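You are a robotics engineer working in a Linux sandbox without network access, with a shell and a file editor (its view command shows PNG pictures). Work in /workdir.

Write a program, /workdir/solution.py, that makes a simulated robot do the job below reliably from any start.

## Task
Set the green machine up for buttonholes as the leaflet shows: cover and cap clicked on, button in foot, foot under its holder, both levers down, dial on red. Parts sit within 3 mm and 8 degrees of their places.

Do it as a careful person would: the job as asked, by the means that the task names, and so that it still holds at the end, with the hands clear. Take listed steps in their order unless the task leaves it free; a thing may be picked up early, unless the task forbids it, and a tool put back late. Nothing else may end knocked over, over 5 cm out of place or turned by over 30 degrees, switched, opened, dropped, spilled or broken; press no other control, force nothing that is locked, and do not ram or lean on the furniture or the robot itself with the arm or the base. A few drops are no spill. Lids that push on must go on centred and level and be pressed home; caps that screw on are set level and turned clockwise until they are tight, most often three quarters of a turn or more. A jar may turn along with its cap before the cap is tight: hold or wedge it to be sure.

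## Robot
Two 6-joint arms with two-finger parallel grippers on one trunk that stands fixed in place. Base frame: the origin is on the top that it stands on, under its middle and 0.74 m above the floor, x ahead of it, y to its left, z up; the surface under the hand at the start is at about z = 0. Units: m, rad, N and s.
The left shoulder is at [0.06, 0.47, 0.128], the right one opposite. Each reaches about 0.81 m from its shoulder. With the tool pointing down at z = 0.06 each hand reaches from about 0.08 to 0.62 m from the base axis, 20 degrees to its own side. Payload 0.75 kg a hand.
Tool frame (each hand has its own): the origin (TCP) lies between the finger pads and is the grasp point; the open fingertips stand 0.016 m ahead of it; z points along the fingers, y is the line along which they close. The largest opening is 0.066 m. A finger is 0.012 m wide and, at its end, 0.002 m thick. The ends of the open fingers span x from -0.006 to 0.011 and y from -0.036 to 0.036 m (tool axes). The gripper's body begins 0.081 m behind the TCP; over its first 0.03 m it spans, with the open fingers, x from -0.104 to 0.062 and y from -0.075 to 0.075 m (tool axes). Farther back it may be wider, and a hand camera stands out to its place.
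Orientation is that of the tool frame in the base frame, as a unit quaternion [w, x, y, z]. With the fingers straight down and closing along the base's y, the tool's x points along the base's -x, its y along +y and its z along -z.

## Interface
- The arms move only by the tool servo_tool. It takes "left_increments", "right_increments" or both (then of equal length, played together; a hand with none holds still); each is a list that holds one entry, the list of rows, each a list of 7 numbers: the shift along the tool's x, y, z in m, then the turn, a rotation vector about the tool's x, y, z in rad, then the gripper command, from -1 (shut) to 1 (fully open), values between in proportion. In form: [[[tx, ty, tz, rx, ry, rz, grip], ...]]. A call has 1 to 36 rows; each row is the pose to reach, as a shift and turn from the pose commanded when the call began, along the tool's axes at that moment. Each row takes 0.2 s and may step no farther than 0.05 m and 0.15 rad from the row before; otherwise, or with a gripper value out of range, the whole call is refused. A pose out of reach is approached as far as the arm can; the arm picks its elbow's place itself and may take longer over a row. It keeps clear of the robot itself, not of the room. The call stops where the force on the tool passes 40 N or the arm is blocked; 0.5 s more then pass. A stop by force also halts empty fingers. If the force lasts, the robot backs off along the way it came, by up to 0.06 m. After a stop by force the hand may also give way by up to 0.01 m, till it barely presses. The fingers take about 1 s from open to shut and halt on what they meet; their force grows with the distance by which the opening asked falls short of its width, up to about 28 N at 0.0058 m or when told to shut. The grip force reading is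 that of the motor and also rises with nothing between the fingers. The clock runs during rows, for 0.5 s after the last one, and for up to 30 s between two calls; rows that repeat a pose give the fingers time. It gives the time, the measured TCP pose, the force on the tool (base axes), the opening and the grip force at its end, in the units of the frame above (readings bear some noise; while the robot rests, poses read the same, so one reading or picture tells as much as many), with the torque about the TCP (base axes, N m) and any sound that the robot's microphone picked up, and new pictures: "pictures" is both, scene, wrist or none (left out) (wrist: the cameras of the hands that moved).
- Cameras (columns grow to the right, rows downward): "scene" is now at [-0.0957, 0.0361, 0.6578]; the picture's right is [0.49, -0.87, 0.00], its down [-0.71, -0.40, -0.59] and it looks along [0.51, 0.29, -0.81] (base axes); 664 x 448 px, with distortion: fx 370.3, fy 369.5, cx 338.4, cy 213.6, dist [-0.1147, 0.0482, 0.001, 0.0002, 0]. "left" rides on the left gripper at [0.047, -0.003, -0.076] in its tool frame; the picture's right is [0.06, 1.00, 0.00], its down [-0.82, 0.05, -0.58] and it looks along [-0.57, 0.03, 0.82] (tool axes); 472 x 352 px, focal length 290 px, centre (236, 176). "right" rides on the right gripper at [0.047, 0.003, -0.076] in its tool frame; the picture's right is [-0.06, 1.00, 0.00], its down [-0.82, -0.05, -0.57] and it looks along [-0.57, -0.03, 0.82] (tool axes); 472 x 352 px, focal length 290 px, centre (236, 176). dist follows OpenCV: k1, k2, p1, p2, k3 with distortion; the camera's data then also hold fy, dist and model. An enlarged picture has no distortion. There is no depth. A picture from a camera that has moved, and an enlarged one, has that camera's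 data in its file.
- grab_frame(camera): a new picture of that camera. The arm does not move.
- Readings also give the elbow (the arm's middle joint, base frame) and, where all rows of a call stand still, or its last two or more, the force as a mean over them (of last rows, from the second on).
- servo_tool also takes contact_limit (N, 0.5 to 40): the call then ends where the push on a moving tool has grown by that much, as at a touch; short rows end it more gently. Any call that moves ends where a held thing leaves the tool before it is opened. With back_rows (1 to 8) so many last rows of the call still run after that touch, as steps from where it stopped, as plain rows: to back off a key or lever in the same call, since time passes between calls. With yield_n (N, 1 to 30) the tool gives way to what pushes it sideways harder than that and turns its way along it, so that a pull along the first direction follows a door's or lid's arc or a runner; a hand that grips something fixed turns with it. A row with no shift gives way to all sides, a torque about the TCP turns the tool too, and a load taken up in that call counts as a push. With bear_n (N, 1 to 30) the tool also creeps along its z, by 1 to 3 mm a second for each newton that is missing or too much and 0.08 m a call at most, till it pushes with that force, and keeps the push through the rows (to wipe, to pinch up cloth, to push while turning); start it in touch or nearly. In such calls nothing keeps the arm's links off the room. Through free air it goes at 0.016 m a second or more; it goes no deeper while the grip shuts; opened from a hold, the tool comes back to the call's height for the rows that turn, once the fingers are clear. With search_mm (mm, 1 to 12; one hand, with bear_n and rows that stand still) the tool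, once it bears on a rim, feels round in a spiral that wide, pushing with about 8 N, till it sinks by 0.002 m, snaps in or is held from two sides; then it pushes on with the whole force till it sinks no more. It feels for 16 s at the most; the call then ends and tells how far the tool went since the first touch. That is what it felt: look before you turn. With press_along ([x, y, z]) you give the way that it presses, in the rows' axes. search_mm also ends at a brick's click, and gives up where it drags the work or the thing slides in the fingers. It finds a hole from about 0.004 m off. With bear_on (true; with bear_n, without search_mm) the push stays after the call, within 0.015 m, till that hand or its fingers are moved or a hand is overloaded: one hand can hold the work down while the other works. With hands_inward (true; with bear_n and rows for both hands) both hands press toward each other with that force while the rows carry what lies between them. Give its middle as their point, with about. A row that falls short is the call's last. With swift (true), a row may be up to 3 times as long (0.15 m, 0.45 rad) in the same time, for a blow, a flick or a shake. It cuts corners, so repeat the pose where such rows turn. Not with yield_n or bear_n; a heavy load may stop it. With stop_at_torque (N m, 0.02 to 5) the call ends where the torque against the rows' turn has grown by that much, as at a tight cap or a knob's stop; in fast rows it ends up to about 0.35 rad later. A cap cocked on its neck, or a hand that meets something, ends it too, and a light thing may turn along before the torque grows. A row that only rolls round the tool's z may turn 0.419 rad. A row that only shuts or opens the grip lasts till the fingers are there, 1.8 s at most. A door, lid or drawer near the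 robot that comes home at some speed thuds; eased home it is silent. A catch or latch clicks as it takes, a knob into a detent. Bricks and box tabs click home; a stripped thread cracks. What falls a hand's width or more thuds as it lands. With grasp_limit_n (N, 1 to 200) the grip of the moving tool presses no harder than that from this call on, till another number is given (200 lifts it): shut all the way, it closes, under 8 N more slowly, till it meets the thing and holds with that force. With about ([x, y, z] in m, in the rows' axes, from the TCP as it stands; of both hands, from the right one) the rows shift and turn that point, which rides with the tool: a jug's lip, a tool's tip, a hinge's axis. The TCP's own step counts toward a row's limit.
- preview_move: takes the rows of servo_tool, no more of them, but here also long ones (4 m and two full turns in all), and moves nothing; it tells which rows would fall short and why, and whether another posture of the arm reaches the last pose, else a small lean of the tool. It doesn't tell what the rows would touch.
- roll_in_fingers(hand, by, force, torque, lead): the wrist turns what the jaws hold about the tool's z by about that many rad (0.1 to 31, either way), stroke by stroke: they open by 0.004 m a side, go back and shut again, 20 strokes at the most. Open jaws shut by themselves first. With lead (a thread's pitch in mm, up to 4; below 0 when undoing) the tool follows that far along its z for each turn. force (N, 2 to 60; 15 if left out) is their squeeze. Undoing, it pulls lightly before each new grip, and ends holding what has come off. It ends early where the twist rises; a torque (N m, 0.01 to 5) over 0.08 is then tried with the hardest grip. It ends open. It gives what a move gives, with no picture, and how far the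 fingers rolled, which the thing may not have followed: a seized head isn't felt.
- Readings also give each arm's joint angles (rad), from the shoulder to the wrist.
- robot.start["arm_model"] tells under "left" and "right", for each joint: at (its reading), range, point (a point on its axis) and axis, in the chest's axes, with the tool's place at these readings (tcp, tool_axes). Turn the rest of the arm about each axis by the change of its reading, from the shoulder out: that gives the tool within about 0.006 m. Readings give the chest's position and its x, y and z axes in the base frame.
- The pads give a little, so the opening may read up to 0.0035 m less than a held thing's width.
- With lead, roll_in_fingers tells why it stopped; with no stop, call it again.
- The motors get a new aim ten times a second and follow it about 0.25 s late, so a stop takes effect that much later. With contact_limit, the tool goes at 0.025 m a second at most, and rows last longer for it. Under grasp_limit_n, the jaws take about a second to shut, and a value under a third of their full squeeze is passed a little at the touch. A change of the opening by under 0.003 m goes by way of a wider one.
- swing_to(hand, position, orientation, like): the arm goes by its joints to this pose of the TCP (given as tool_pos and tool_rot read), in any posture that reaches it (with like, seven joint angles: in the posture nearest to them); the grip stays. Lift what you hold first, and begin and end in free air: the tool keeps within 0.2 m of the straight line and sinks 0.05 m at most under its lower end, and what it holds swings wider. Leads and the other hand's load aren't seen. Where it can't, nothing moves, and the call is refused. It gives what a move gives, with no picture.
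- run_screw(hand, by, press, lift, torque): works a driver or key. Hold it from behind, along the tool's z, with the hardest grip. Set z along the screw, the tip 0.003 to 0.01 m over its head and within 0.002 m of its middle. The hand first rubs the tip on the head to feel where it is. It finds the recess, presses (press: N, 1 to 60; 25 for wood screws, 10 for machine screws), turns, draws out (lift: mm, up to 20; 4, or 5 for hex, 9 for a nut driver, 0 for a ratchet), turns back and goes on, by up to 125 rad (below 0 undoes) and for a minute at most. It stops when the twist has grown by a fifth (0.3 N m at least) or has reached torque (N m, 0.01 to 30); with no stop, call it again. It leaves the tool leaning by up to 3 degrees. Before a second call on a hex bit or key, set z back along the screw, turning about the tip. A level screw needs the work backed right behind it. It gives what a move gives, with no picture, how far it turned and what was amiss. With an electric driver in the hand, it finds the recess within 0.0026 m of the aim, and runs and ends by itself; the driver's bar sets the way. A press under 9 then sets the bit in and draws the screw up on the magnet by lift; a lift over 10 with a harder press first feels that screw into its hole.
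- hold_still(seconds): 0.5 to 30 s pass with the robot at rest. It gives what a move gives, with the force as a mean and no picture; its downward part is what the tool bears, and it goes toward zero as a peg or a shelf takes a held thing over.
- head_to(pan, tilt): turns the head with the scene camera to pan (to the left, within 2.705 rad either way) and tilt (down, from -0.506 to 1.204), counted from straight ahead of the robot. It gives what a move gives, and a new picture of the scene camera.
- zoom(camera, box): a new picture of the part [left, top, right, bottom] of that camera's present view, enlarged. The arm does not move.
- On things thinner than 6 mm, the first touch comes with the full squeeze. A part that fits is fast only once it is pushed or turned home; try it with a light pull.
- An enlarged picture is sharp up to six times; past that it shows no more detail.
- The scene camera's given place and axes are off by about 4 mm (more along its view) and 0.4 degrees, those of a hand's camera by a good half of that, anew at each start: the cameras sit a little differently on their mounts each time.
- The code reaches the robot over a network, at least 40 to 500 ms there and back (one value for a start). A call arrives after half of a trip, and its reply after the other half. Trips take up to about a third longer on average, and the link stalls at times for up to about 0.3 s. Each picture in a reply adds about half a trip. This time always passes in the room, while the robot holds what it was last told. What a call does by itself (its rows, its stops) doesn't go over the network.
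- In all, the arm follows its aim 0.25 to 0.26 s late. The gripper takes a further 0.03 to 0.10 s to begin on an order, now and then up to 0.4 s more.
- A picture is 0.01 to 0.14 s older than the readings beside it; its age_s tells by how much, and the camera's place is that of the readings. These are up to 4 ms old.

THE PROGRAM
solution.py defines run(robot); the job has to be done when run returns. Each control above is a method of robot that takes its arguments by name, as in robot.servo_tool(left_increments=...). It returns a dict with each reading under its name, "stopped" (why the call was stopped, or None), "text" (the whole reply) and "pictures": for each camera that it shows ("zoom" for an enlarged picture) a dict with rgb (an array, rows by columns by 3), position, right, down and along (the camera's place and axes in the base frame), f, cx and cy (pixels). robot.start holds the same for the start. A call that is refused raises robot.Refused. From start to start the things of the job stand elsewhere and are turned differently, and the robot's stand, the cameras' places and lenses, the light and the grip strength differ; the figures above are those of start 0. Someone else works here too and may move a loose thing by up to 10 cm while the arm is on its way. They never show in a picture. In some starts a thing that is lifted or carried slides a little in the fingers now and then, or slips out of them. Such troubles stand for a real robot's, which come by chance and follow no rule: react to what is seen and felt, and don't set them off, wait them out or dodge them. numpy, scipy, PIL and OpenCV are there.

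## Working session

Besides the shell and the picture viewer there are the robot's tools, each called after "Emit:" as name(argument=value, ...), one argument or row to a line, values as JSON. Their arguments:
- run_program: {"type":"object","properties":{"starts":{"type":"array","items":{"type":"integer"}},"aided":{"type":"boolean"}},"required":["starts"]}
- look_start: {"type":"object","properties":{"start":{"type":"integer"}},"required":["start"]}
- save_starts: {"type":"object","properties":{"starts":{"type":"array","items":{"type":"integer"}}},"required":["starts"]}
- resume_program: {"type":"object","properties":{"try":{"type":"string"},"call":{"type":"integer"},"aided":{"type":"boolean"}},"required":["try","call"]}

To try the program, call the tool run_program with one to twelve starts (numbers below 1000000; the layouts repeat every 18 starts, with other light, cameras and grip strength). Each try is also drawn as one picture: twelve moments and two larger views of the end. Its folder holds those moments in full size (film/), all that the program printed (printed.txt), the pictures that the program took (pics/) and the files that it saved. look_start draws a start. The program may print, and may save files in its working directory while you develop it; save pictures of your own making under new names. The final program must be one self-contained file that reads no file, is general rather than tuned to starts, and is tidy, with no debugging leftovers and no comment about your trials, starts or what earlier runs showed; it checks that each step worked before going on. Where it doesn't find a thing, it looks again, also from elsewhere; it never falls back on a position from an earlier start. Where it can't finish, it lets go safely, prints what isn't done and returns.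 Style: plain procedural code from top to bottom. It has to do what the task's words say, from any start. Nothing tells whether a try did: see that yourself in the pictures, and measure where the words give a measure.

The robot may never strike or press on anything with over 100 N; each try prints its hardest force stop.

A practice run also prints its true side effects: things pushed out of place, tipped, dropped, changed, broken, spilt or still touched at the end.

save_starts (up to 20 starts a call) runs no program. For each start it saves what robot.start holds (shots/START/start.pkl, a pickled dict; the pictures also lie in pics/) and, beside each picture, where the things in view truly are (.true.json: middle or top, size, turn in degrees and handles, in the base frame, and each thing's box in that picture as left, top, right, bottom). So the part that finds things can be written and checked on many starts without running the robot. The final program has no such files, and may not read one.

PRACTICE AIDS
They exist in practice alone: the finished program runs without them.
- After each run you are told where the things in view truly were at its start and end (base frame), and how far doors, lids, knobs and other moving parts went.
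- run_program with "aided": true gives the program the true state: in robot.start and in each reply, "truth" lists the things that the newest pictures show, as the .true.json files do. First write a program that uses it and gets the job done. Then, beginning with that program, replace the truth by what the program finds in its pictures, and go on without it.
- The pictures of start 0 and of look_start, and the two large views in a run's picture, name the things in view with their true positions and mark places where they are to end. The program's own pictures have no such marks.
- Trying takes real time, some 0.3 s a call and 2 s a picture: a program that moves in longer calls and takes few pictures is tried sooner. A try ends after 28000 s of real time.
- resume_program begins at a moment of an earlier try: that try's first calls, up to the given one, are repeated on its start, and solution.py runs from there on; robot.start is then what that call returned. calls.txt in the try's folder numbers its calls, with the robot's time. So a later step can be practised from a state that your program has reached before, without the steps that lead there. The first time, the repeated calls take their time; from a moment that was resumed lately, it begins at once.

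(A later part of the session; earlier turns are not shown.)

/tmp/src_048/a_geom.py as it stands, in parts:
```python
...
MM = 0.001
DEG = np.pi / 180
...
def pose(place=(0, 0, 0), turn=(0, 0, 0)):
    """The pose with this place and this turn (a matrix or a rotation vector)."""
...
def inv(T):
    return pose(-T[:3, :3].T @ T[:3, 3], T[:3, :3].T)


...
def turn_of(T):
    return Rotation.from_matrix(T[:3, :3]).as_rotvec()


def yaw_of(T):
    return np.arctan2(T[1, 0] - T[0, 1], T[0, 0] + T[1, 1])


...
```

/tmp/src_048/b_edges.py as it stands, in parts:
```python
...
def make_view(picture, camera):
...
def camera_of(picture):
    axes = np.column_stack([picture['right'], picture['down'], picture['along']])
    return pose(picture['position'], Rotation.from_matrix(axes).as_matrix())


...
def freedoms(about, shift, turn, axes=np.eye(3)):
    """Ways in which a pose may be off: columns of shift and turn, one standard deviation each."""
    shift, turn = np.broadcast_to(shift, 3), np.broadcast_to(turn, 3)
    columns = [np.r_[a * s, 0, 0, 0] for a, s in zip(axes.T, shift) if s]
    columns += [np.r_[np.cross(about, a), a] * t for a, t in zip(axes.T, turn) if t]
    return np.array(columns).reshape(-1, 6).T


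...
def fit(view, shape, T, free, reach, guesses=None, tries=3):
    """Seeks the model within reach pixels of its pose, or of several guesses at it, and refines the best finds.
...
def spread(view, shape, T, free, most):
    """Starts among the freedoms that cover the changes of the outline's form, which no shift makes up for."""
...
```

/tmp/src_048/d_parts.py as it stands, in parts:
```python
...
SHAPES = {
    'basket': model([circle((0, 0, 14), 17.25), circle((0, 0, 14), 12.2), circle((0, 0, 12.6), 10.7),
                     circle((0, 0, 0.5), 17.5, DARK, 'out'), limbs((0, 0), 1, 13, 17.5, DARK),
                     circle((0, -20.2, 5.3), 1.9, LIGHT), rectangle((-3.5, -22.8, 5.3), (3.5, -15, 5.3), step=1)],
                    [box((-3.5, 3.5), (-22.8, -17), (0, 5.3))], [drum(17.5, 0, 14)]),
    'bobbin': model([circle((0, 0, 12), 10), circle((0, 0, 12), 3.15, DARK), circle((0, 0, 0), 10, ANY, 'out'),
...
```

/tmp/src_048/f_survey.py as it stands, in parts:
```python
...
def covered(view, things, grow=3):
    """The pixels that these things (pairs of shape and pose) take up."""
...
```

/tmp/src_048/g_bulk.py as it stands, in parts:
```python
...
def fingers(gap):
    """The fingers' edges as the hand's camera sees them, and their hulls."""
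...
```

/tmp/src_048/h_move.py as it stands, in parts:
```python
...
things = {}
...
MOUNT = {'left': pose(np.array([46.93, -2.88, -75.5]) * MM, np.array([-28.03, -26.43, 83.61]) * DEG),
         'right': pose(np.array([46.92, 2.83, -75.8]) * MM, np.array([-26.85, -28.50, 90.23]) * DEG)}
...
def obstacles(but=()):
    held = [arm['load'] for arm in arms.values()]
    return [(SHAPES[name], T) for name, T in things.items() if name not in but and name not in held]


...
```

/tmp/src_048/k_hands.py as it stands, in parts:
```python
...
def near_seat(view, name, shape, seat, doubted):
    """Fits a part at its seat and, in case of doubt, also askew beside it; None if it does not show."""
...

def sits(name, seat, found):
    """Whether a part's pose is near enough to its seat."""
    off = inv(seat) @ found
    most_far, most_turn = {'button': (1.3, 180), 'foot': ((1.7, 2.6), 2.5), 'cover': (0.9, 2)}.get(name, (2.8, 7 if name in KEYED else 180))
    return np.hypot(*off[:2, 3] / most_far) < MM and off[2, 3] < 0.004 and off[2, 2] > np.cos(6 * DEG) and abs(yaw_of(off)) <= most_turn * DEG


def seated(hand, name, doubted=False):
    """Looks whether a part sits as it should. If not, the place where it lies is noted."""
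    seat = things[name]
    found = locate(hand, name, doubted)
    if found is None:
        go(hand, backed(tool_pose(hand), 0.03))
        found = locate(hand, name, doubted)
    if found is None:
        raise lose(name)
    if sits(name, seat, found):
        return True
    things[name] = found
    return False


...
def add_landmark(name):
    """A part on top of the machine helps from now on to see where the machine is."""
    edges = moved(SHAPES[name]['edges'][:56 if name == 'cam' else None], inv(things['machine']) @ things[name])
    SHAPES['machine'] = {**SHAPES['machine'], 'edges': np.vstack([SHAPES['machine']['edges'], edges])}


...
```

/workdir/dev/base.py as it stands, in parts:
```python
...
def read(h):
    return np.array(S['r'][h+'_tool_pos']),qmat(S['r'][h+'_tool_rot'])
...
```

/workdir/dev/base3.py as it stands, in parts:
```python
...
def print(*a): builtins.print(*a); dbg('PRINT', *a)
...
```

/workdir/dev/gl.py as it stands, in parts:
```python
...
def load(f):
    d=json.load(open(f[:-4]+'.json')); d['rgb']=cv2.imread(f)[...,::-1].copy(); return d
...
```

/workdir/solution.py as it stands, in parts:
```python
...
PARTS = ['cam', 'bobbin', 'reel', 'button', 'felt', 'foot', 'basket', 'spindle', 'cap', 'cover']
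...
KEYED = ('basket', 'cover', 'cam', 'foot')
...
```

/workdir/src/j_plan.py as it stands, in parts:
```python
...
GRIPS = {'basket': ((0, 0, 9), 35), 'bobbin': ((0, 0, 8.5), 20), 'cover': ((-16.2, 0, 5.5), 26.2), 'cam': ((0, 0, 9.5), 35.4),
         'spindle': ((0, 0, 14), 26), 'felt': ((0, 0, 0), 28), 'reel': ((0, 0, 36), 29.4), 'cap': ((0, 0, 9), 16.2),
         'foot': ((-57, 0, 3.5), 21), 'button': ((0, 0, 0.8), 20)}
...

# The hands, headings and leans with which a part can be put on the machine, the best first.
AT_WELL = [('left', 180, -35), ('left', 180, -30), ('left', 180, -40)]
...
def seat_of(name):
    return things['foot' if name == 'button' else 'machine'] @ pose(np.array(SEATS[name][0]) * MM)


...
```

View /workdir/pics/m89.png

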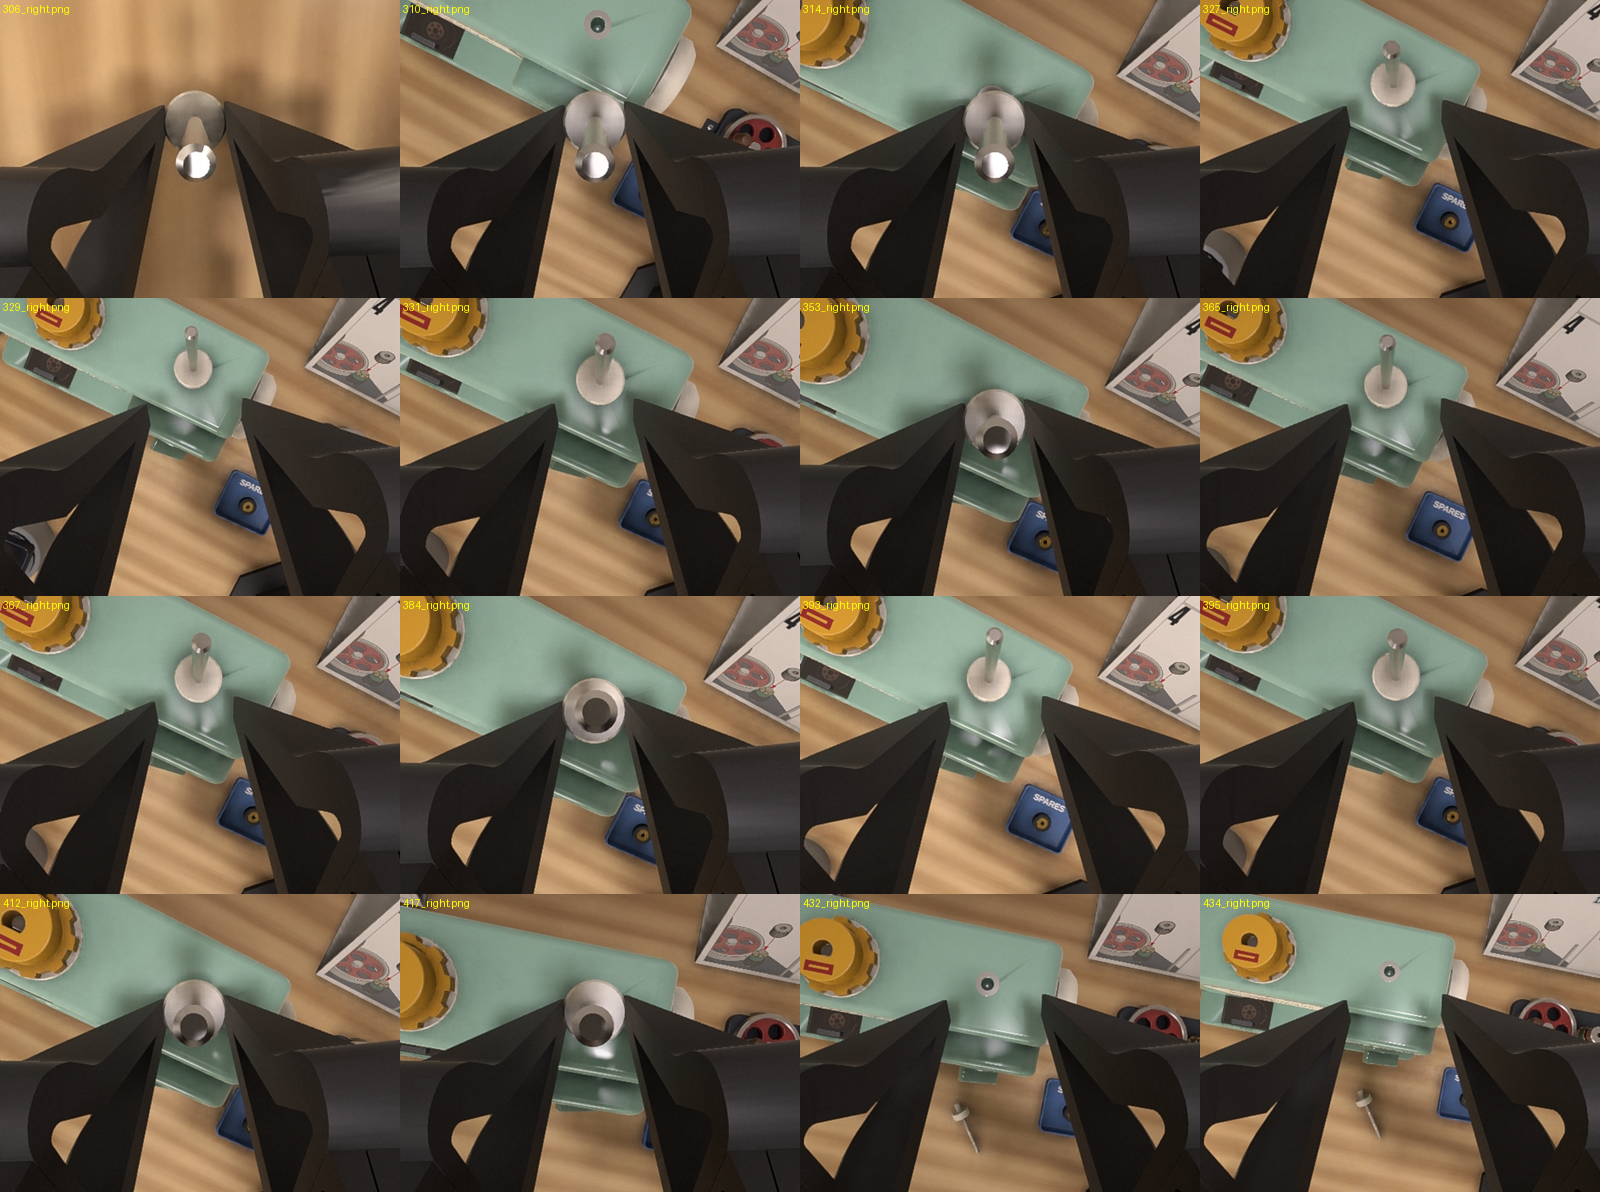

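View /workdir/pics/m82.png

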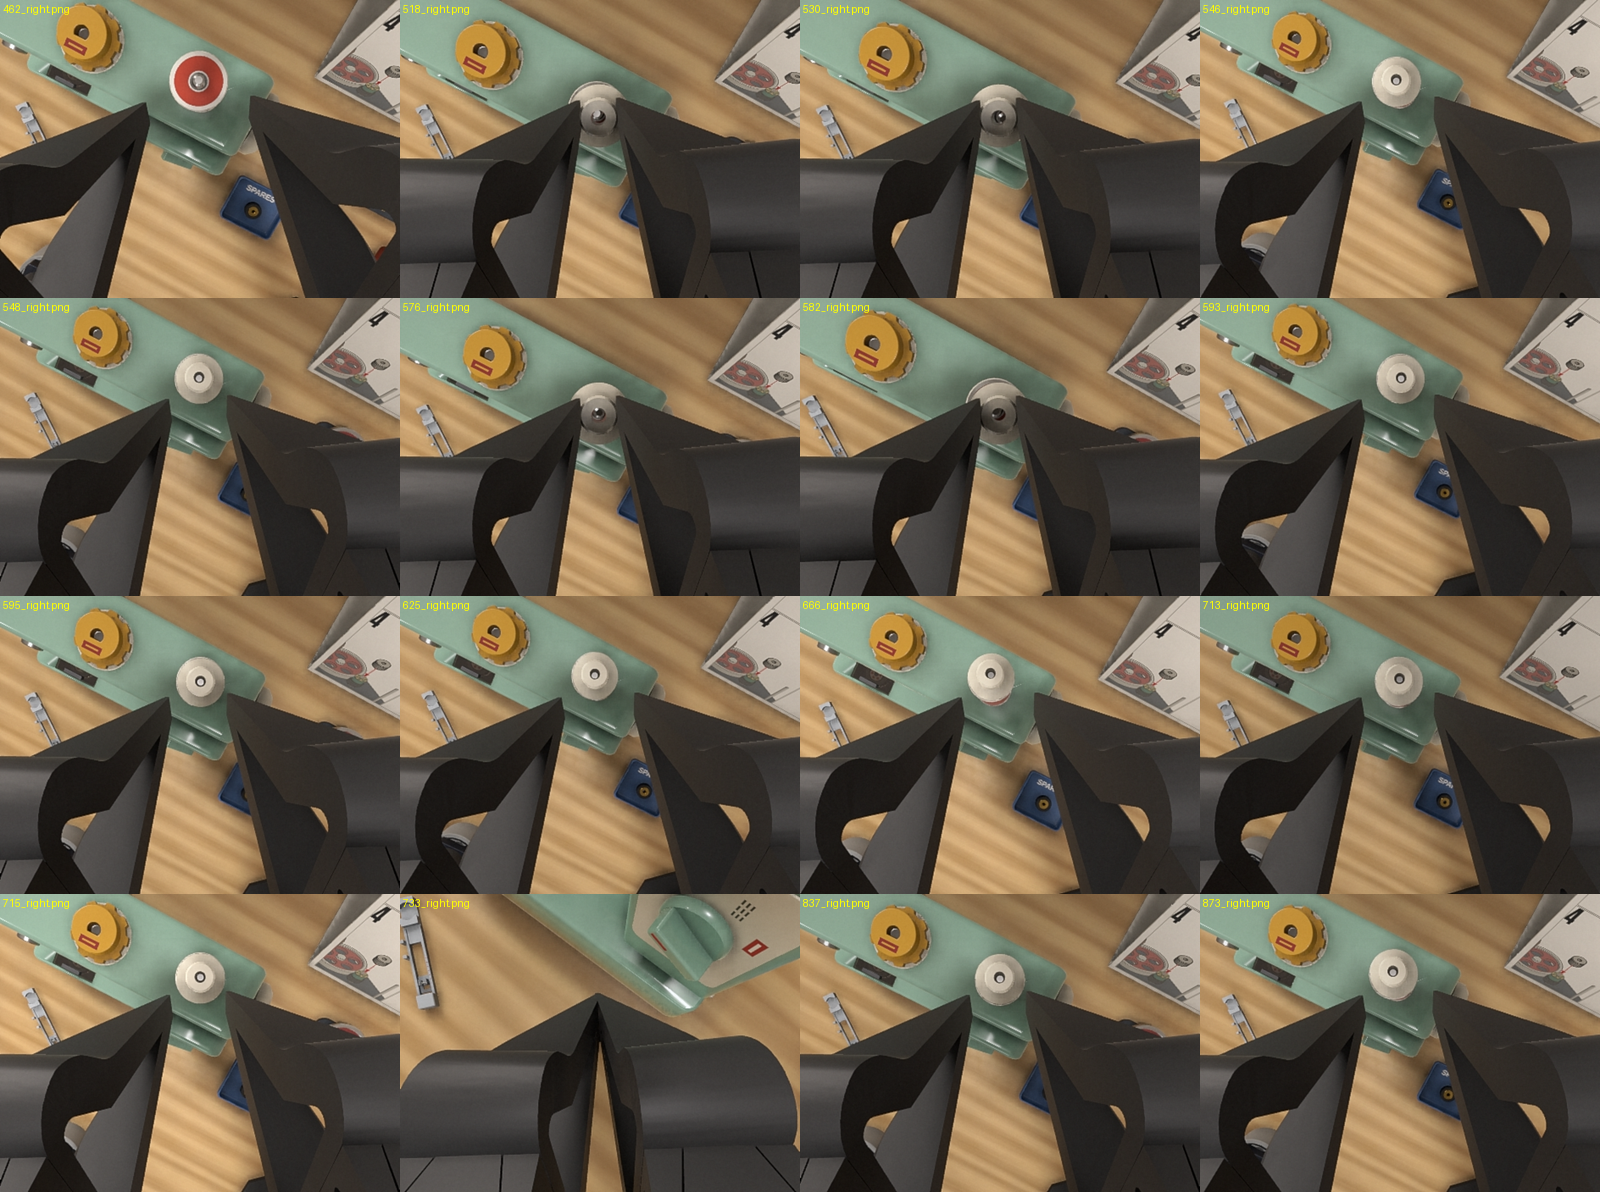

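```bash
cd /workdir; cat > dev/fa.py <<'E'
import sys, json, glob, numpy as np, cv2
exec(''.join(open(f).read() for f in sorted(glob.glob('/workdir/src/[a-y]_*.py'))))
np.set_printoptions(suppress=True, precision=1, linewidth=200)
M0 = SHAPES['machine']
def check(run, n, name, offs):
    p = f'/workdir/runs/{run}/pics/{n}_right'
    pic = {k: np.array(v) if isinstance(v, list) else v for k, v in json.load(open(p + '.json')).items()}
    pic['rgb'] = cv2.imread(p + '.png')[:, :, ::-1].copy()
    SHAPES['machine'] = M0; things.clear(); things['machine'] = pose((0.3038 + offs, 0.0321 + offs, 0))
    for o in ['cam', 'spindle', 'felt', 'reel']:
        if o == name: break
        things[o] = seat_of(o); add_landmark(o)
    things[name] = seat_of(name)
    C = camera_of(pic); tool = C @ inv(MOUNT['right'])
    view = make_view(pic, C); view['screens'] = obstacles(); view['mask'] = covered(view, [(fingers(GRIPS[name][1] * MM + 0.011), tool)])
    free = freedoms(C[:3, 3], 0.008, 0.04); T = things['machine']; sh = SHAPES['machine']
    F, met = fit(view, sh, T, free, 70, spread(view, sh, T, free, 200), 10)[:2]
    view['camera'] = T @ inv(F) @ C
    view['screens'] = [s for s in view['screens'] if s[0] is not SHAPES[name]]
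    out = []
    for doubted in (False, True):
        seat = seat_of(name); r = near_seat(view, name, SHAPES[name], seat, doubted)
        m = fit(view, SHAPES[name], seat, freedoms(seat[:3, 3], (0.0015, 0.0015, 0.001), (0.02, 0.02, 0.04)), 16)[1]
        out.append(None if r is None else f"{(inv(seat) @ r)[:3,3]*1000} tilt {np.degrees(np.arccos(min(1,r[2,2]))):.1f} {sits(name, seat, r)}")
    print(run, n, f'machine {met:.2f} camshift {(view["camera"]-C)[:3,3]*1000} {np.degrees(turn_of(view["camera"]@inv(C)))} plain {m:.2f}', out, flush=True)
if sys.argv[1] == 'a':
    for n in (327, 329, 331, 365, 367, 393, 395): check('048_start89', n, 'spindle', 0)
else:
    for n in (546, 548, 593, 595, 625, 666, 713, 715, 837, 873): check('048_start82', n, 'cap', 0.05)
E
(timeout 200 python dev/fa.py a > /tmp/a.txt 2>&1 &); timeout 200 python dev/fa.py b > /tmp/b.txt 2>&1; cat /tmp/a.txt /tmp/b.txt
```

```text
048_start89 327 machine 0.60 camshift [-3.5  7.   6.4] [ 1.5 -2.4 -0.2] plain 0.80 ['[-0.2  1.1 -0.4] tilt 0.8 True', '[-0.2  1.1 -0.4] tilt 0.8 True']
048_start89 329 machine 0.59 camshift [-2.5  5.5  5.3] [ 1.9 -2.9  0.6] plain 0.81 ['[ 1.5  1.1 -0.3] tilt 0.3 True', '[ 1.5  1.1 -0.3] tilt 0.3 True']
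048_start89 331 machine 0.49 camshift [ 6.9  4.9 -0.4] [ 2.2 -0.3 -0.3] plain 0.31 ['[ 4.9  2.3 -0.9] tilt 3.1 False', '[ 4.9  2.3 -0.9] tilt 3.1 False']
048_start89 365 machine 0.51 camshift [-1.8  7.1  2.9] [ 2.1 -3.1  1.9] plain 0.61 ['[ 3.5  3.3 -3.6] tilt 0.3 False', '[ 3.5  3.3 -3.6] tilt 0.3 False']
048_start89 367 machine 0.48 camshift [-1.5  7.   1.9] [ 2.2 -3.2  1.8] plain 0.46 ['[ 3.4  3.7 -4.8] tilt 0.4 False', '[ 3.4  3.7 -4.8] tilt 0.4 False']
048_start89 393 machine 0.49 camshift [-3.2 11.9 -0.5] [ 1.4 -1.6 -0.7] plain 0.55 ['[-2.9  4.5 -5.5] tilt 4.0 False', '[-2.9  4.5 -5.5] tilt 4.0 False']
048_start89 395 machine 0.50 camshift [-1.1  9.4  1.1] [ 1.8 -2.6  0.9] plain 0.46 ['[ 5.2  4.4 -5.4] tilt 7.8 False', '[ 5.2  4.4 -5.4] tilt 7.8 False']
048_start82 546 machine 0.48 camshift [10.  -6.8 -5.5] [-2.8  2.1 -0.6] plain 0.55 ['[-0.6 -0.4  5.7] tilt 2.5 False', '[-0.6 -0.4  5.7] tilt 2.5 False']
048_start82 548 machine 0.47 camshift [ 7.2 -7.7 -6.2] [-2.5  1.1 -0.2] plain 0.60 ['[-0.7 -0.6  5.5] tilt 3.8 False', '[-0.7 -0.6  5.5] tilt 3.8 False']
048_start82 593 machine 0.46 camshift [ 9.6 -7.1 -5.5] [-2.7  2.  -0.6] plain 0.59 ['[-0.7 -0.3  5.8] tilt 3.4 False', '[-0.7 -0.3  5.8] tilt 3.4 False']
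048_start82 595 machine 0.50 camshift [11.8 -7.1 -4.9] [-2.9  2.8 -1. ] plain 0.58 ['[-0.5 -0.5  6.5] tilt 3.3 False', '[-0.5 -0.5  6.5] tilt 3.3 False']
048_start82 625 machine 0.49 camshift [10.  -6.7 -6.1] [-2.7  2.1 -0.6] plain 0.60 ['[-0.6 -0.5  5.6] tilt 2.6 False', '[-0.6 -0.5  5.6] tilt 2.6 False']
048_start82 666 machine 0.50 camshift [12.8 -6.3 -6.4] [-2.7  2.5 -0.6] plain 0.62 ['[-1.  -0.9  5.6] tilt 0.3 False', '[-1.  -0.9  5.6] tilt 0.3 False']
048_start82 713 machine 0.50 camshift [10.2 -7.2 -7.1] [-2.6  1.6 -0.2] plain 0.59 ['[-1.  -0.4  4.9] tilt 2.4 False', '[-1.  -0.4  4.9] tilt 2.4 False']
048_start82 715 machine 0.49 camshift [10.1 -6.7 -6.3] [-2.7  1.9 -0.1] plain 0.59 ['[-0.5 -0.4  5.3] tilt 2.8 False', '[-0.5 -0.4  5.3] tilt 2.8 False']
048_start82 837 machine 0.50 camshift [ 9.6 -6.6 -7.1] [-2.6  1.6  0.1] plain 0.64 ['[-0.1  0.3  0.4] tilt 0.5 True', '[-0.6 -0.5  5. ] tilt 0.8 False']
048_start82 873 machine 0.49 camshift [10.  -6.7 -6.2] [-2.7  1.9 -0.4] plain 0.57 ['[-0.7 -0.6  5. ] tilt 1.3 False', '[-0.7 -0.6  5. ] tilt 1.3 False']
```

```bash
cd /workdir; grep -h "seat spindle\|seat cap\|seat reel\|seat felt\|seat cam" runs/035_start*/detail.txt | cut -c1-200 | sort -k3,3 -s | awk '{$1="";print}' | head -70; cat src/e_machine.py | head -44
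```

```text
 seat cam mets [0.54, 0.78] [-0.7 0.4 0.3] [-0.2 -0.2 0.2] seat [398.1 -9.5 236.8] truth [398.4 -10.3] z237 yaw-1 tilt0
 seat cam mets [0.43, 0.77] [-0.1 -0.6 0.3] [-0.1 0.4 1.1] seat [347.4 -63.1 236.8] truth [346.9 -64.3] z237 yaw1 tilt0
 seat cam mets [0.47, 0.81] [-0.3 -0. 0.2] [-0.4 0.3 0.4] seat [351.4 -68.8 236.8] truth [351.6 -68.7] z237 yaw0 tilt0
 seat cam mets [0.44, 0.83] [ 0. -0.2 0.2] [-0.4 0.5 0.7] seat [399.9 -14.4 236.8] truth [400.1 -15.3] z237 yaw0 tilt0
 seat cam mets [0.53, 0.81] [-0.7 0.4 0.2] [-0.1 -0.1 1. ] seat [396.1 -14.2 236.8] truth [395.6 -14.4] z237 yaw1 tilt0
 seat cam mets [0.74, 0.86] [ 0.5 -0. 0.1] [ 0.3 0.1 -0.3] seat [349.8 -60.2 236.8] truth [350.1 -60. ] z237 yaw0 tilt0
 seat cam mets [0.52, 0.79] [-0.2 0.3 0.3] [-0.1 0. 0.5] seat [348.7 -68.6 236.8] truth [349.2 -68.3] z237 yaw0 tilt0
 seat cam mets [0.67, 0.89] [-0.2 -0.4 0.3] [-0. -0. -0.3] seat [346.8 -65.2 236.8] truth [345.9 -66.6] z237 yaw0 tilt0
 seat cam mets [0.48, 0.74] [0.6 0.9 0.1] [-0.3 0.3 0.8] seat [343.8 -63.7 236.8] truth [344.6 -63.3] z237 yaw0 tilt0
 seat cam mets [0.51, 0.79] [ 0.3 0.1 -0. ] [-0.4 -0.3 0. ] seat [407.7 -22.2 236.8] truth [407.4 -22.4] z237 yaw0 tilt0
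 seat cam mets [0.66, 0.73] [-0.1 1.7 0.5] [-0.8 0.2 0.6] seat [351.4 -67.2 236.8] truth [350.8 -67.5] z237 yaw0 tilt0
 seat cam mets [0.42, 0.8] [-0.6 0.6 -0. ] [-0.1 0.3 0.1] seat [348.4 -65.3 236.8] truth [349.5 -64.9] z237 yaw0 tilt0
 seat cap mets [0.71, 0.73] [-0.2 -1. 0.5] [-0.4 0. 0. ] seat [ 399.6 -103.4 302.6] truth [ 400.4 -104.3] z305 yaw-52 tilt0
 seat cap mets [0.69, 0.65] [-0.6 -0. 0.4] [0.1 0.7 0. ] seat [ 349.6 -157. 302.6] truth [ 348.9 -158.3] z305 yaw120 tilt0
 seat cap mets [0.61, 0.5, 0.54] None seat [ 353.1 -162.7 302.6] truth [ 353.6 -162.7] z305 yaw-173 tilt0
 seat cap mets [0.6, 0.59, 0.66] [0.7 0.6 0.3] [ 0.4 -0. 0. ] seat [ 353.1 -162.7 302.6] truth [ 353.6 -162.7] z305 yaw-173 tilt0
 seat cap mets [0.68, 0.73] [-0.2 -1.3 0.5] [-0.4 -0.1 -0. ] seat [ 401.6 -108.3 302.6] truth [ 402.1 -109.3] z305 yaw174 tilt0
 seat cap mets [0.71, 0.75] [-0.4 -1.3 0.2] [-0.7 0.1 0. ] seat [ 398.3 -108.1 302.6] truth [ 397.6 -109.4] z305 yaw149 tilt0
 seat cap mets [0.71, 0.75] [ 0.6 -1.1 0.4] [-0.2 -0.1 -0. ] seat [ 351.3 -154.1 302.6] truth [ 352.1 -155. ] z305 yaw36 tilt0
 seat cap mets [0.7, 0.79] [ 0.5 -1.4 0.4] [-0.9 -0.3 -0. ] seat [ 349.9 -162.5 302.6] truth [ 351.2 -162.3] z305 yaw96 tilt0
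 seat cap mets [0.69, 0.7] [-0.7 -1.2 0.5] [-0.3 0.2 -0. ] seat [ 349.5 -159.1 302.6] truth [ 347.9 -159.6] z305 yaw-62 tilt0
 seat cap mets [0.66, 0.73] [-0.3 1.9 0.5] [ 0.4 0.1 -0.1] seat [ 344.8 -157.6 302.6] truth [ 346.6 -158.3] z305 yaw42 tilt0
 seat cap mets [0.67, 0.74] [ 0.1 -0.3 0.4] [-0.8 -0. -0. ] seat [ 409.8 -116.1 302.6] truth [ 409.4 -117.4] z305 yaw-47 tilt0
 seat cap mets [0.7, 0.7] [0.1 0.9 0.3] [ 0.7 -0.3 -0. ] seat [ 353.7 -161.1 302.6] truth [ 352.8 -162.5] z305 yaw-150 tilt0
 seat cap mets [0.59, 0.7] [0.8 1.7 0.4] [ 0.1 -0.4 0.1] seat [ 349.2 -159.3 302.6] truth [ 351.5 -159.9] z305 yaw-41 tilt0
 seat felt mets [0.73, 0.87] [ 0.6 -0.7 -1.1] [ 0.2 0. -0. ] seat [ 399.6 -103.4 244.6] truth [ 400.4 -103.3] z246 yaw153 tilt0
 seat felt mets [0.67, 0.84] [-0.8 0.6 -0.9] [ 0. -0.1 0. ] seat [ 349.6 -157. 244.6] truth [ 348.9 -158.3] z246 yaw-154 tilt0
 seat felt mets [0.73, 0.78] [-0.1 -0.3 -0.7] [ 0.1 0. -0. ] seat [ 353.1 -162.7 244.6] truth [ 353.6 -163.7] z246 yaw109 tilt0
 seat felt mets [0.76, 0.91] [-0.1 -0. -0.9] [ 0.1 -0.1 0. ] seat [ 401.6 -108.3 244.6] truth [ 402.1 -109.3] z246 yaw-174 tilt0
 seat felt mets [0.69, 0.77] [ 0.4 0.3 -0.6] [ 0. -0. 0.] seat [ 398.3 -108.1 244.6] truth [ 396.6 -109.4] z246 yaw169 tilt0
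 seat felt mets [0.75, 0.98] [ 0. 0.4 -0.6] [ 0.1 -0.1 -0. ] seat [ 351.3 -154.1 244.6] truth [ 352.1 -155. ] z246 yaw-134 tilt0
 seat felt mets [0.65, 0.67] [-0.5 -0.4 -0.5] [ 0. -0.1 0. ] seat [ 349.9 -162.5 244.6] truth [ 351.2 -163.3] z246 yaw-150 tilt0
 seat felt mets [0.73, 0.92] [-1.2 -0.6 -0.8] [ 0.1 -0.1 0. ] seat [ 349.5 -159.1 244.6] truth [ 348.9 -160.6] z246 yaw-118 tilt0
 seat felt mets [0.73, 0.81] [-1.2 -0.7 -0.8] [ 0.1 -0.2 0. ] seat [ 344.8 -157.6 244.6] truth [ 346.6 -157.3] z246 yaw-180 tilt0
 seat felt mets [0.73, 0.83] [ 0.2 0.7 -0.8] [ 0.1 0. -0. ] seat [ 409.8 -116.1 244.6] truth [ 408.4 -117.4] z246 yaw154 tilt0
 seat felt mets [0.65, 0.88] [-0.4 0.7 -0.9] [-0. -0.2 0. ] seat [ 353.7 -161.1 244.6] truth [ 353.8 -162.5] z246 yaw-139 tilt0
 seat felt mets [0.55, 0.69] [-1.4 0.6 -0.4] [ 0. -0.1 -0. ] seat [ 349.2 -159.3 244.6] truth [ 351.5 -159.9] z246 yaw-160 tilt0
 seat reel mets [0.78, 0.76] [ 0. 0.6 -0.1] [-0.2 0.1 0. ] seat [ 399.6 -103.4 248.6] truth [ 399.4 -104.3] z250 yaw-50 tilt0
 seat reel mets [0.67, 0.68] [-0.7 0. -0.6] [ 0.1 -0.5 0. ] seat [ 349.6 -157. 248.6] truth [ 349.9 -158.3] z250 yaw144 tilt0
 seat reel mets [0.74, 0.67] [-0.8 -0.2 -0.5] [ 0. -0.4 -0. ] seat [ 353.1 -162.7 248.6] truth [ 353.6 -162.7] z250 yaw-19 tilt0
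 seat reel mets [0.7, 0.74] [ 0. -0.3 -0.3] [ 0.1 -0. 0. ] seat [ 401.6 -108.3 248.6] truth [ 402.1 -109.3] z250 yaw137 tilt0
 seat reel mets [0.68, 0.7] [-0.5 -0.1 -0.1] [-0.1 -0.3 -0. ] seat [ 398.3 -108.1 248.6] truth [ 397.6 -110.4] z250 yaw-35 tilt0
 seat reel mets [0.77, 0.81] [ 0.4 0.4 -1.5] [ 0. -0. -0.] seat [ 351.3 -154.1 248.6] truth [ 351.1 -155. ] z250 yaw169 tilt0
 seat reel mets [0.69, 0.63] [ 0. 0.1 -0.4] [-0.1 0. 0. ] seat [ 349.9 -162.5 248.6] truth [ 351.2 -163.3] z250 yaw-36 tilt0
 seat reel mets [0.72, 0.73] [-0.2 0. -0.5] [ 0.2 -0.2 -0. ] seat [ 349.5 -159.1 248.6] truth [ 348.9 -161.6] z250 yaw90 tilt0
 seat reel mets [0.7, 0.69] [-0.7 -0.1 -0.8] [ 0. -0.2 -0. ] seat [ 344.8 -157.6 248.6] truth [ 345.6 -158.3] z250 yaw68 tilt0
 seat reel mets [0.69, 0.7] [-0.3 -0.3 0.1] [ 0.1 -0.2 -0. ] seat [ 409.8 -116.1 248.6] truth [ 409.4 -117.4] z250 yaw-81 tilt0
 seat reel mets [0.69, 0.75] [-0. 0.4 -0.7] [-0.1 -0.2 0. ] seat [ 353.7 -161.1 248.6] truth [ 353.8 -162.5] z250 yaw25 tilt0
 seat reel mets [0.67, 0.59, 0.59] [0.3 0.2 0.2] [-0.1 0.1 0. ] seat [ 349.2 -159.3 248.6] truth [ 350.5 -159.9] z250 yaw19 tilt0
 seat spindle mets [0.86] [0.1 0.2 0.8] [-0.4 0.1 -0.1] seat [ 399.6 -103.4 224. ] truth [ 400.4 -104.3] z224 yaw-3 tilt0
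 seat spindle mets [0.89] [-0.3 -0.6 -0. ] [-0.1 -0.1 0. ] seat [ 349.6 -157. 224. ] truth [ 348.9 -157.3] z224 yaw-19 tilt0
 seat spindle mets [0.74, 0.79] [-0.5 -0.4 0.4] [ 0.1 -0.1 0. ] seat [ 353.1 -162.7 224. ] truth [ 353.6 -162.7] z224 yaw-95 tilt0
 seat spindle mets [0.76, 0.79] [ 0.1 -0.2 0.3] [ 0.5 -0.3 -0. ] seat [ 401.6 -108.3 224. ] truth [ 402.1 -109.3] z224 yaw-146 tilt0
 seat spindle mets [0.64, 0.83] [-0. 0.2 0.4] [ 0.2 -0.2 0. ] seat [ 398.3 -108.1 224. ] truth [ 397.6 -109.4] z224 yaw179 tilt0
 seat spindle mets [0.85, 0.81] [-0.5 0.5 -0.3] [-0.2 0.1 -0. ] seat [ 351.3 -154.1 224. ] truth [ 352.1 -154. ] z224 yaw-47 tilt0
 seat spindle mets [0.9] [ 0.2 -0.4 0.2] [-0. 0.2 0. ] seat [ 349.9 -162.5 224. ] truth [ 351.2 -163.3] z224 yaw-124 tilt0
 seat spindle mets [0.73, 0.86] [-0.5 -0.1 0.3] [ 0.1 -0.1 0. ] seat [ 349.5 -159.1 224. ] truth [ 347.9 -159.6] z224 yaw54 tilt0
 seat spindle mets [0.69, 0.75] [ 0.1 0.1 -0.1] [-0.4 -0.1 -0. ] seat [ 344.8 -157.6 224. ] truth [ 346.6 -158.3] z224 yaw3 tilt0
 seat spindle mets [0.62, 0.82] [-0.1 -0. 0.6] [ 0.1 -0.2 0. ] seat [ 409.8 -116.1 224. ] truth [ 409.4 -116.4] z224 yaw-69 tilt0
 seat spindle mets [0.91] [0.1 0. 0.4] [ 0.3 0. -0. ] seat [ 353.7 -161.1 224. ] truth [ 352.8 -162.5] z224 yaw-94 tilt0
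 seat spindle mets [0.81] [-0.4 -0.2 0.4] [-0.5 0.3 0. ] seat [ 349.2 -159.3 224. ] truth [ 351.5 -159.9] z224 yaw157 tilt0


# ---------------------------------------------------------------- the machine
# Its origin is on the table under the middle of the well.

BED, FLOOR, TOP = 72.4, 55.5, 236.5
DIAL_AXIS, LIFTER_AXIS = np.array([-30.7, -194.1, 156]) * MM, np.array([22, -45, 151]) * MM
DIAL_TURN, LIFTER_TURN, TRIP_TRAVEL = 120 * DEG, 55 * DEG, 36 * MM

SHAPES['machine'] = model(
    [rectangle((-21.7, -32.8, BED), (21.7, 32.8, BED)), rectangle((-19.7, -30.8, BED - 2.7), (19.7, 30.8, BED - 2.7), DARK),
     circle((0, 0, 59.85), 20, LIGHT, span=(-70, 250)), circle((0, 0, 59.85), 17.8, DARK, span=(-70, 250)),
     circle((0, -27, 55.7), 1.9, LIGHT), rectangle((21.7, -33.1, BED), (65.2, 33.1, BED)),
     circle((57.1, -28.1, BED), 3), circle((57.1, 26, BED), 3),
     rectangle((12.7, -146.1, 182.2), (12.7, -46.1, 222.7), CREAM, 5, 4), rectangle((12.7, 1, 150.3), (12.7, 2.9, 226.7), DARK, 0.2, 4),
     rectangle((-11.3, -230.1, 104.1), (-11.3, -158.2, 204.7), CREAM, 6, 4), disc((7.2, -12.1, 196.4), 10),
     rectangle((-11.3, -224.3, 165.7), (-11.3, -218, 177.8), RED, 0.5, 1.5),
     circle((45.2, -96.1, TOP + 0.3), 24.86, CREAM), circle((45.2, -96.1, TOP + 10.2), 5, span=(-120, 120)),
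     circle((47, -190, TOP), 7.8), circle((47, -190, TOP), 4, DARK)]
    + [rectangle((26.1, y - 1, BED), (48, y + 1, BED), DARK) for y in (6.1, 2.05, -2.1, -6.15)],
    [box((-29, -21.7), (-243, 62), (0, BED)), box((21.7, 98), (-243, 62), (0, BED)),
     box((-29, 98), (32.8, 62), (0, BED)), box((-29, 98), (-243, -32.8), (0, BED)), box((-29, 98), (-40, 40), (0, FLOOR)),
     box((12.7, 82), (-236, 21), (172, TOP)), box((12.7, 82), (-45, 21), (142, TOP)), box((7.2, 13), (-21, -3), (187, 206)),
     box((-11.3, 82), (-236, -152), (BED, 220)), box((12, 82), (-262, -236), (150, 226)),
     box((29, 37), (-11, 4), (114, 142)), box((34, 45), (-2.5, 2.5), (83.5, 90)), box((43, 58), (-4, 15), (88, 108)),
     box((24, 46), (62, 80), (0, 6))],
    [drum(5, TOP, TOP + 10.2, (45.2, -96.1)), drum(0.8, 92, 114, (32.5, 0)), drum(3.5, 108, 142, (48.5, 2))])

SHAPES['dial'] = model([rectangle((0, -1.25, 6), (0, 1.25, 18.2), RED, 0.2, 1), rectangle((0, -3.7, -18.2), (0, 3.7, 18.2), ANY, 1, 3)],
                       [box((0, 14), (-5, 5), (-20, 20)), box((14, 19), (-19, 19), (-19, 19))])
SHAPES['lifter'] = model([line((-6.35, a, za), (-6.35, b, zb), inside, -X) for a, za, b, zb, inside in (
    (-3, 5.7, -29, 5.7, -Z), (-3, -3.6, -29, -3.6, Z), (-29, 5.7, -52.5, 9.8, -Z), (-29, -3.6, -54.5, 0.5, Z), (-54.5, 1.5, -53.5, 9, Y))],
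    [box((-6.5, 7), (-30, 0), (-3.6, 5.7)), box((-6.5, 7), (-54.5, -30), (-2, 8.5))])
SHAPES['trip'] = model([rectangle((71.1, 14, 134.5), (85.3, 45.2, 134.5), ANY, 1.5), line((71.1, 16, 126.5), (71.1, 43, 126.5), Z, -X, RED),
                        line((73, 45.2, 126.5), (83, 45.2, 126.5), Z, Y, RED)],
                       [box((71, 85.3), (14, 45.2), (126.5, 134.5)), box((78, 83), (11, 16), (114, 127))])
SHAPES['leaflet'] = model([rectangle((0, -210, 2), (0, 210, 306), ANY, 3, 8, ANY)], [box((0, 20), (-210, 210), (0, 306))])
LEAFLET_SLANT = pose((-0.097, 0, 0), Y * 30 * DEG)


def control_pose(name, share):
    """A control's pose on the machine, that share of the way from its start to its end."""
    return {'dial': pose(DIAL_AXIS, X * DIAL_TURN * (share - 0.5)), 'lifter': pose(LIFTER_AXIS, X * LIFTER_TURN * share),
            'trip': pose(-Z * TRIP_TRAVEL * share)}[name]
```

```bash
cd /workdir; python - <<'E'
p='src/k_hands.py'; s=open(p).read()
old=s[s.index("def sits(name, seat, found):"):s.index("def seated(hand")]
new='''def sits(name, seat, found):
    """Whether a part's pose is near enough to its seat."""
    off, (most_far, most_high, most_tilt, most_turn) = inv(seat) @ found, LIMITS[name]
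    return (np.hypot(*off[:2, 3] / most_far) < MM and off[2, 3] < most_high * MM
            and off[2, 2] > np.cos(most_tilt * DEG) and abs(yaw_of(off)) <= most_turn * DEG)


'''
open(p,'w').write(s.replace(old,new))
p='src/j_plan.py'; s=open(p).read()
key="# The hands, headings and leans with which"
s=s.replace(key,'''# How far a part may seem to lie beside and above its seat (mm), and to be tilted and turned (degrees).
# The spindle and what goes on it are either in place or far from it.
LIMITS = {'basket': (2.8, 4, 6, 7), 'bobbin': (2.8, 4, 6, 180), 'cover': (0.9, 4, 6, 2), 'cam': (2.8, 4, 6, 7),
          'spindle': (8, 6, 12, 180), 'felt': (6, 6, 10, 180), 'reel': (6, 6, 10, 180), 'cap': (6, 9, 10, 180),
          'foot': ((1.7, 2.6), 4, 6, 2.5), 'button': (1.3, 4, 6, 180)}

'''+key)
open(p,'w').write(s)
E
grep -n "LIMITS" src/*.py
cat >> dev/fa.py <<'E'
E
sed -e "s/if o == name: break/if o == 'felt': break/" dev/fa.py > dev/fb.py
(timeout 200 python dev/fa.py a > /tmp/a.txt 2>&1; timeout 200 python dev/fb.py a > /tmp/c.txt 2>&1) & timeout 200 python dev/fa.py b > /tmp/b.txt 2>&1; wait; cut -c1-190 /tmp/a.txt /tmp/b.txt; echo "with the spindle as a landmark:"; cut -c1-190 /tmp/c.txt
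```

```text
src/j_plan.py:24:LIMITS = {'basket': (2.8, 4, 6, 7), 'bobbin': (2.8, 4, 6, 180), 'cover': (0.9, 4, 6, 2), 'cam': (2.8, 4, 6, 7),
src/k_hands.py:305:    off, (most_far, most_high, most_tilt, most_turn) = inv(seat) @ found, LIMITS[name]
048_start89 327 machine 0.60 camshift [-3.5  7.   6.4] [ 1.5 -2.4 -0.2] plain 0.80 ['[-0.2  1.1 -0.4] tilt 0.8 True', '[-0.2  1.1 -0.4] tilt 0.8 True']
048_start89 329 machine 0.59 camshift [-2.5  5.5  5.3] [ 1.9 -2.9  0.6] plain 0.81 ['[ 1.5  1.1 -0.3] tilt 0.3 True', '[ 1.5  1.1 -0.3] tilt 0.3 True']
048_start89 331 machine 0.49 camshift [ 6.9  4.9 -0.4] [ 2.2 -0.3 -0.3] plain 0.31 ['[ 4.9  2.3 -0.9] tilt 3.1 True', '[ 4.9  2.3 -0.9] tilt 3.1 True']
048_start89 365 machine 0.51 camshift [-1.8  7.1  2.9] [ 2.1 -3.1  1.9] plain 0.61 ['[ 3.5  3.3 -3.6] tilt 0.3 True', '[ 3.5  3.3 -3.6] tilt 0.3 True']
048_start89 367 machine 0.48 camshift [-1.5  7.   1.9] [ 2.2 -3.2  1.8] plain 0.46 ['[ 3.4  3.7 -4.8] tilt 0.4 True', '[ 3.4  3.7 -4.8] tilt 0.4 True']
048_start89 393 machine 0.49 camshift [-3.2 11.9 -0.5] [ 1.4 -1.6 -0.7] plain 0.55 ['[-2.9  4.5 -5.5] tilt 4.0 True', '[-2.9  4.5 -5.5] tilt 4.0 True']
048_start89 395 machine 0.50 camshift [-1.1  9.4  1.1] [ 1.8 -2.6  0.9] plain 0.46 ['[ 5.2  4.4 -5.4] tilt 7.8 True', '[ 5.2  4.4 -5.4] tilt 7.8 True']
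048_start82 546 machine 0.48 camshift [10.  -6.8 -5.5] [-2.8  2.1 -0.6] plain 0.55 ['[-0.6 -0.4  5.7] tilt 2.5 True', '[-0.6 -0.4  5.7] tilt 2.5 True']
048_start82 548 machine 0.47 camshift [ 7.2 -7.7 -6.2] [-2.5  1.1 -0.2] plain 0.60 ['[-0.7 -0.6  5.5] tilt 3.8 True', '[-0.7 -0.6  5.5] tilt 3.8 True']
048_start82 593 machine 0.46 camshift [ 9.6 -7.1 -5.5] [-2.7  2.  -0.6] plain 0.59 ['[-0.7 -0.3  5.8] tilt 3.4 True', '[-0.7 -0.3  5.8] tilt 3.4 True']
048_start82 595 machine 0.50 camshift [11.8 -7.1 -4.9] [-2.9  2.8 -1. ] plain 0.58 ['[-0.5 -0.5  6.5] tilt 3.3 True', '[-0.5 -0.5  6.5] tilt 3.3 True']
048_start82 625 machine 0.49 camshift [10.  -6.7 -6.1] [-2.7  2.1 -0.6] plain 0.60 ['[-0.6 -0.5  5.6] tilt 2.6 True', '[-0.6 -0.5  5.6] tilt 2.6 True']
048_start82 666 machine 0.50 camshift [12.8 -6.3 -6.4] [-2.7  2.5 -0.6] plain 0.62 ['[-1.  -0.9  5.6] tilt 0.3 True', '[-1.  -0.9  5.6] tilt 0.3 True']
048_start82 713 machine 0.50 camshift [10.2 -7.2 -7.1] [-2.6  1.6 -0.2] plain 0.59 ['[-1.  -0.4  4.9] tilt 2.4 True', '[-1.  -0.4  4.9] tilt 2.4 True']
048_start82 715 machine 0.49 camshift [10.1 -6.7 -6.3] [-2.7  1.9 -0.1] plain 0.59 ['[-0.5 -0.4  5.3] tilt 2.8 True', '[-0.5 -0.4  5.3] tilt 2.8 True']
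048_start82 837 machine 0.50 camshift [ 9.6 -6.6 -7.1] [-2.6  1.6  0.1] plain 0.64 ['[-0.1  0.3  0.4] tilt 0.5 True', '[-0.6 -0.5  5. ] tilt 0.8 True']
048_start82 873 machine 0.49 camshift [10.  -6.7 -6.2] [-2.7  1.9 -0.4] plain 0.57 ['[-0.7 -0.6  5. ] tilt 1.3 True', '[-0.7 -0.6  5. ] tilt 1.3 True']
with the spindle as a landmark:
048_start89 327 machine 0.61 camshift [-4.   5.8  8.5] [ 1.5 -2.5 -0.3] plain 0.79 ['[-0.2  0.1  0.2] tilt 0.6 True', '[-0.2  0.1  0.2] tilt 0.6 True']
048_start89 329 machine 0.63 camshift [-3.7  5.5  8.4] [ 1.5 -2.5 -0.4] plain 0.84 ['[-0.1  0.   0.1] tilt 0.3 True', '[-0.1  0.   0.1] tilt 0.3 True']
048_start89 331 machine 0.60 camshift [7.2 6.  9.4] [1.3 2.  0.4] plain 0.79 ['[0.  0.1 0.1] tilt 0.1 True', '[0.  0.1 0.1] tilt 0.1 True']
048_start89 365 machine 0.62 camshift [-4.7  5.7  8.7] [ 1.7 -2.6  0.2] plain 0.84 ['[-0.1  0.1  0.1] tilt 0.1 True', '[-0.1  0.1  0.1] tilt 0.1 True']
048_start89 367 machine 0.64 camshift [8.3 4.  8.5] [2.1 2.3 0.7] plain 0.78 ['[ 0.  -0.  -0.1] tilt 0.1 True', '[ 0.  -0.  -0.1] tilt 0.1 True']
048_start89 393 machine 0.61 camshift [-5.8  6.   8.6] [ 1.7 -3.1 -0.1] plain 0.86 ['[0.1 0.  0.2] tilt 0.2 True', '[0.1 0.  0.2] tilt 0.2 True']
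048_start89 395 machine 0.64 camshift [8.6 3.  8.2] [2.5 2.5 0.3] plain 0.75 ['[-0.1 -0.1 -0.3] tilt 0.3 True', '[-0.1 -0.1 -0.3] tilt 0.3 True']
```

```bash
cd /workdir; cat src/[a-y]_*.py > solution.py; python -m py_compile solution.py; diff /tmp/solution_048.py solution.py; cp solution.py /tmp/solution_049.py; rm -rf /tmp/src_049; cp -r src /tmp/src_049
python - <<'E'
exec(open('/workdir/solution.py').read())
old = {'button': (1.3, 180), 'foot': ((1.7, 2.6), 2.5), 'cover': (0.9, 2)}
def sits0(name, seat, found):
    off = inv(seat) @ found
    most_far, most_turn = old.get(name, (2.8, 7 if name in KEYED else 180))
    return np.hypot(*off[:2, 3] / most_far) < MM and off[2, 3] < 0.004 and off[2, 2] > np.cos(6 * DEG) and abs(yaw_of(off)) <= most_turn * DEG
r = np.random.default_rng(0)
for n in PARTS:
    Ts = [pose(r.normal(0, 0.002, 3), r.normal(0, 0.05, 3)) for _ in range(500)]
    print(n, sum(sits(n, np.eye(4), T) for T in Ts), sum(sits0(n, np.eye(4), T) for T in Ts), sits(n, np.eye(4), pose((0.005, 0, 0.0125))))
E
```

```text
1441a1442,1447
> # How far a part may seem to lie beside and above its seat (mm), and to be tilted and turned (degrees).
> # The spindle and what goes on it are either in place or far from it.
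> LIMITS = {'basket': (2.8, 4, 6, 7), 'bobbin': (2.8, 4, 6, 180), 'cover': (0.9, 4, 6, 2), 'cam': (2.8, 4, 6, 7),
>           'spindle': (8, 6, 12, 180), 'felt': (6, 6, 10, 180), 'reel': (6, 6, 10, 180), 'cap': (6, 9, 10, 180),
>           'foot': ((1.7, 2.6), 4, 6, 2.5), 'button': (1.3, 4, 6, 180)}
> 
1872,1874c1878,1880
<     off = inv(seat) @ found
<     most_far, most_turn = {'button': (1.3, 180), 'foot': ((1.7, 2.6), 2.5), 'cover': (0.9, 2)}.get(name, (2.8, 7 if name in KEYED else 180))
<     return np.hypot(*off[:2, 3] / most_far) < MM and off[2, 3] < 0.004 and off[2, 2] > np.cos(6 * DEG) and abs(yaw_of(off)) <= most_turn * DEG
---
>     off, (most_far, most_high, most_tilt, most_turn) = inv(seat) @ found, LIMITS[name]
>     return (np.hypot(*off[:2, 3] / most_far) < MM and off[2, 3] < most_high * MM
>             and off[2, 2] > np.cos(most_tilt * DEG) and abs(yaw_of(off)) <= most_turn * DEG)
cam 279 279 False
bobbin 270 270 False
reel 495 265 False
button 73 73 False
felt 492 278 False
foot 103 103 False
basket 289 289 False
spindle 498 279 False
cap 496 261 False
cover 18 18 False
```

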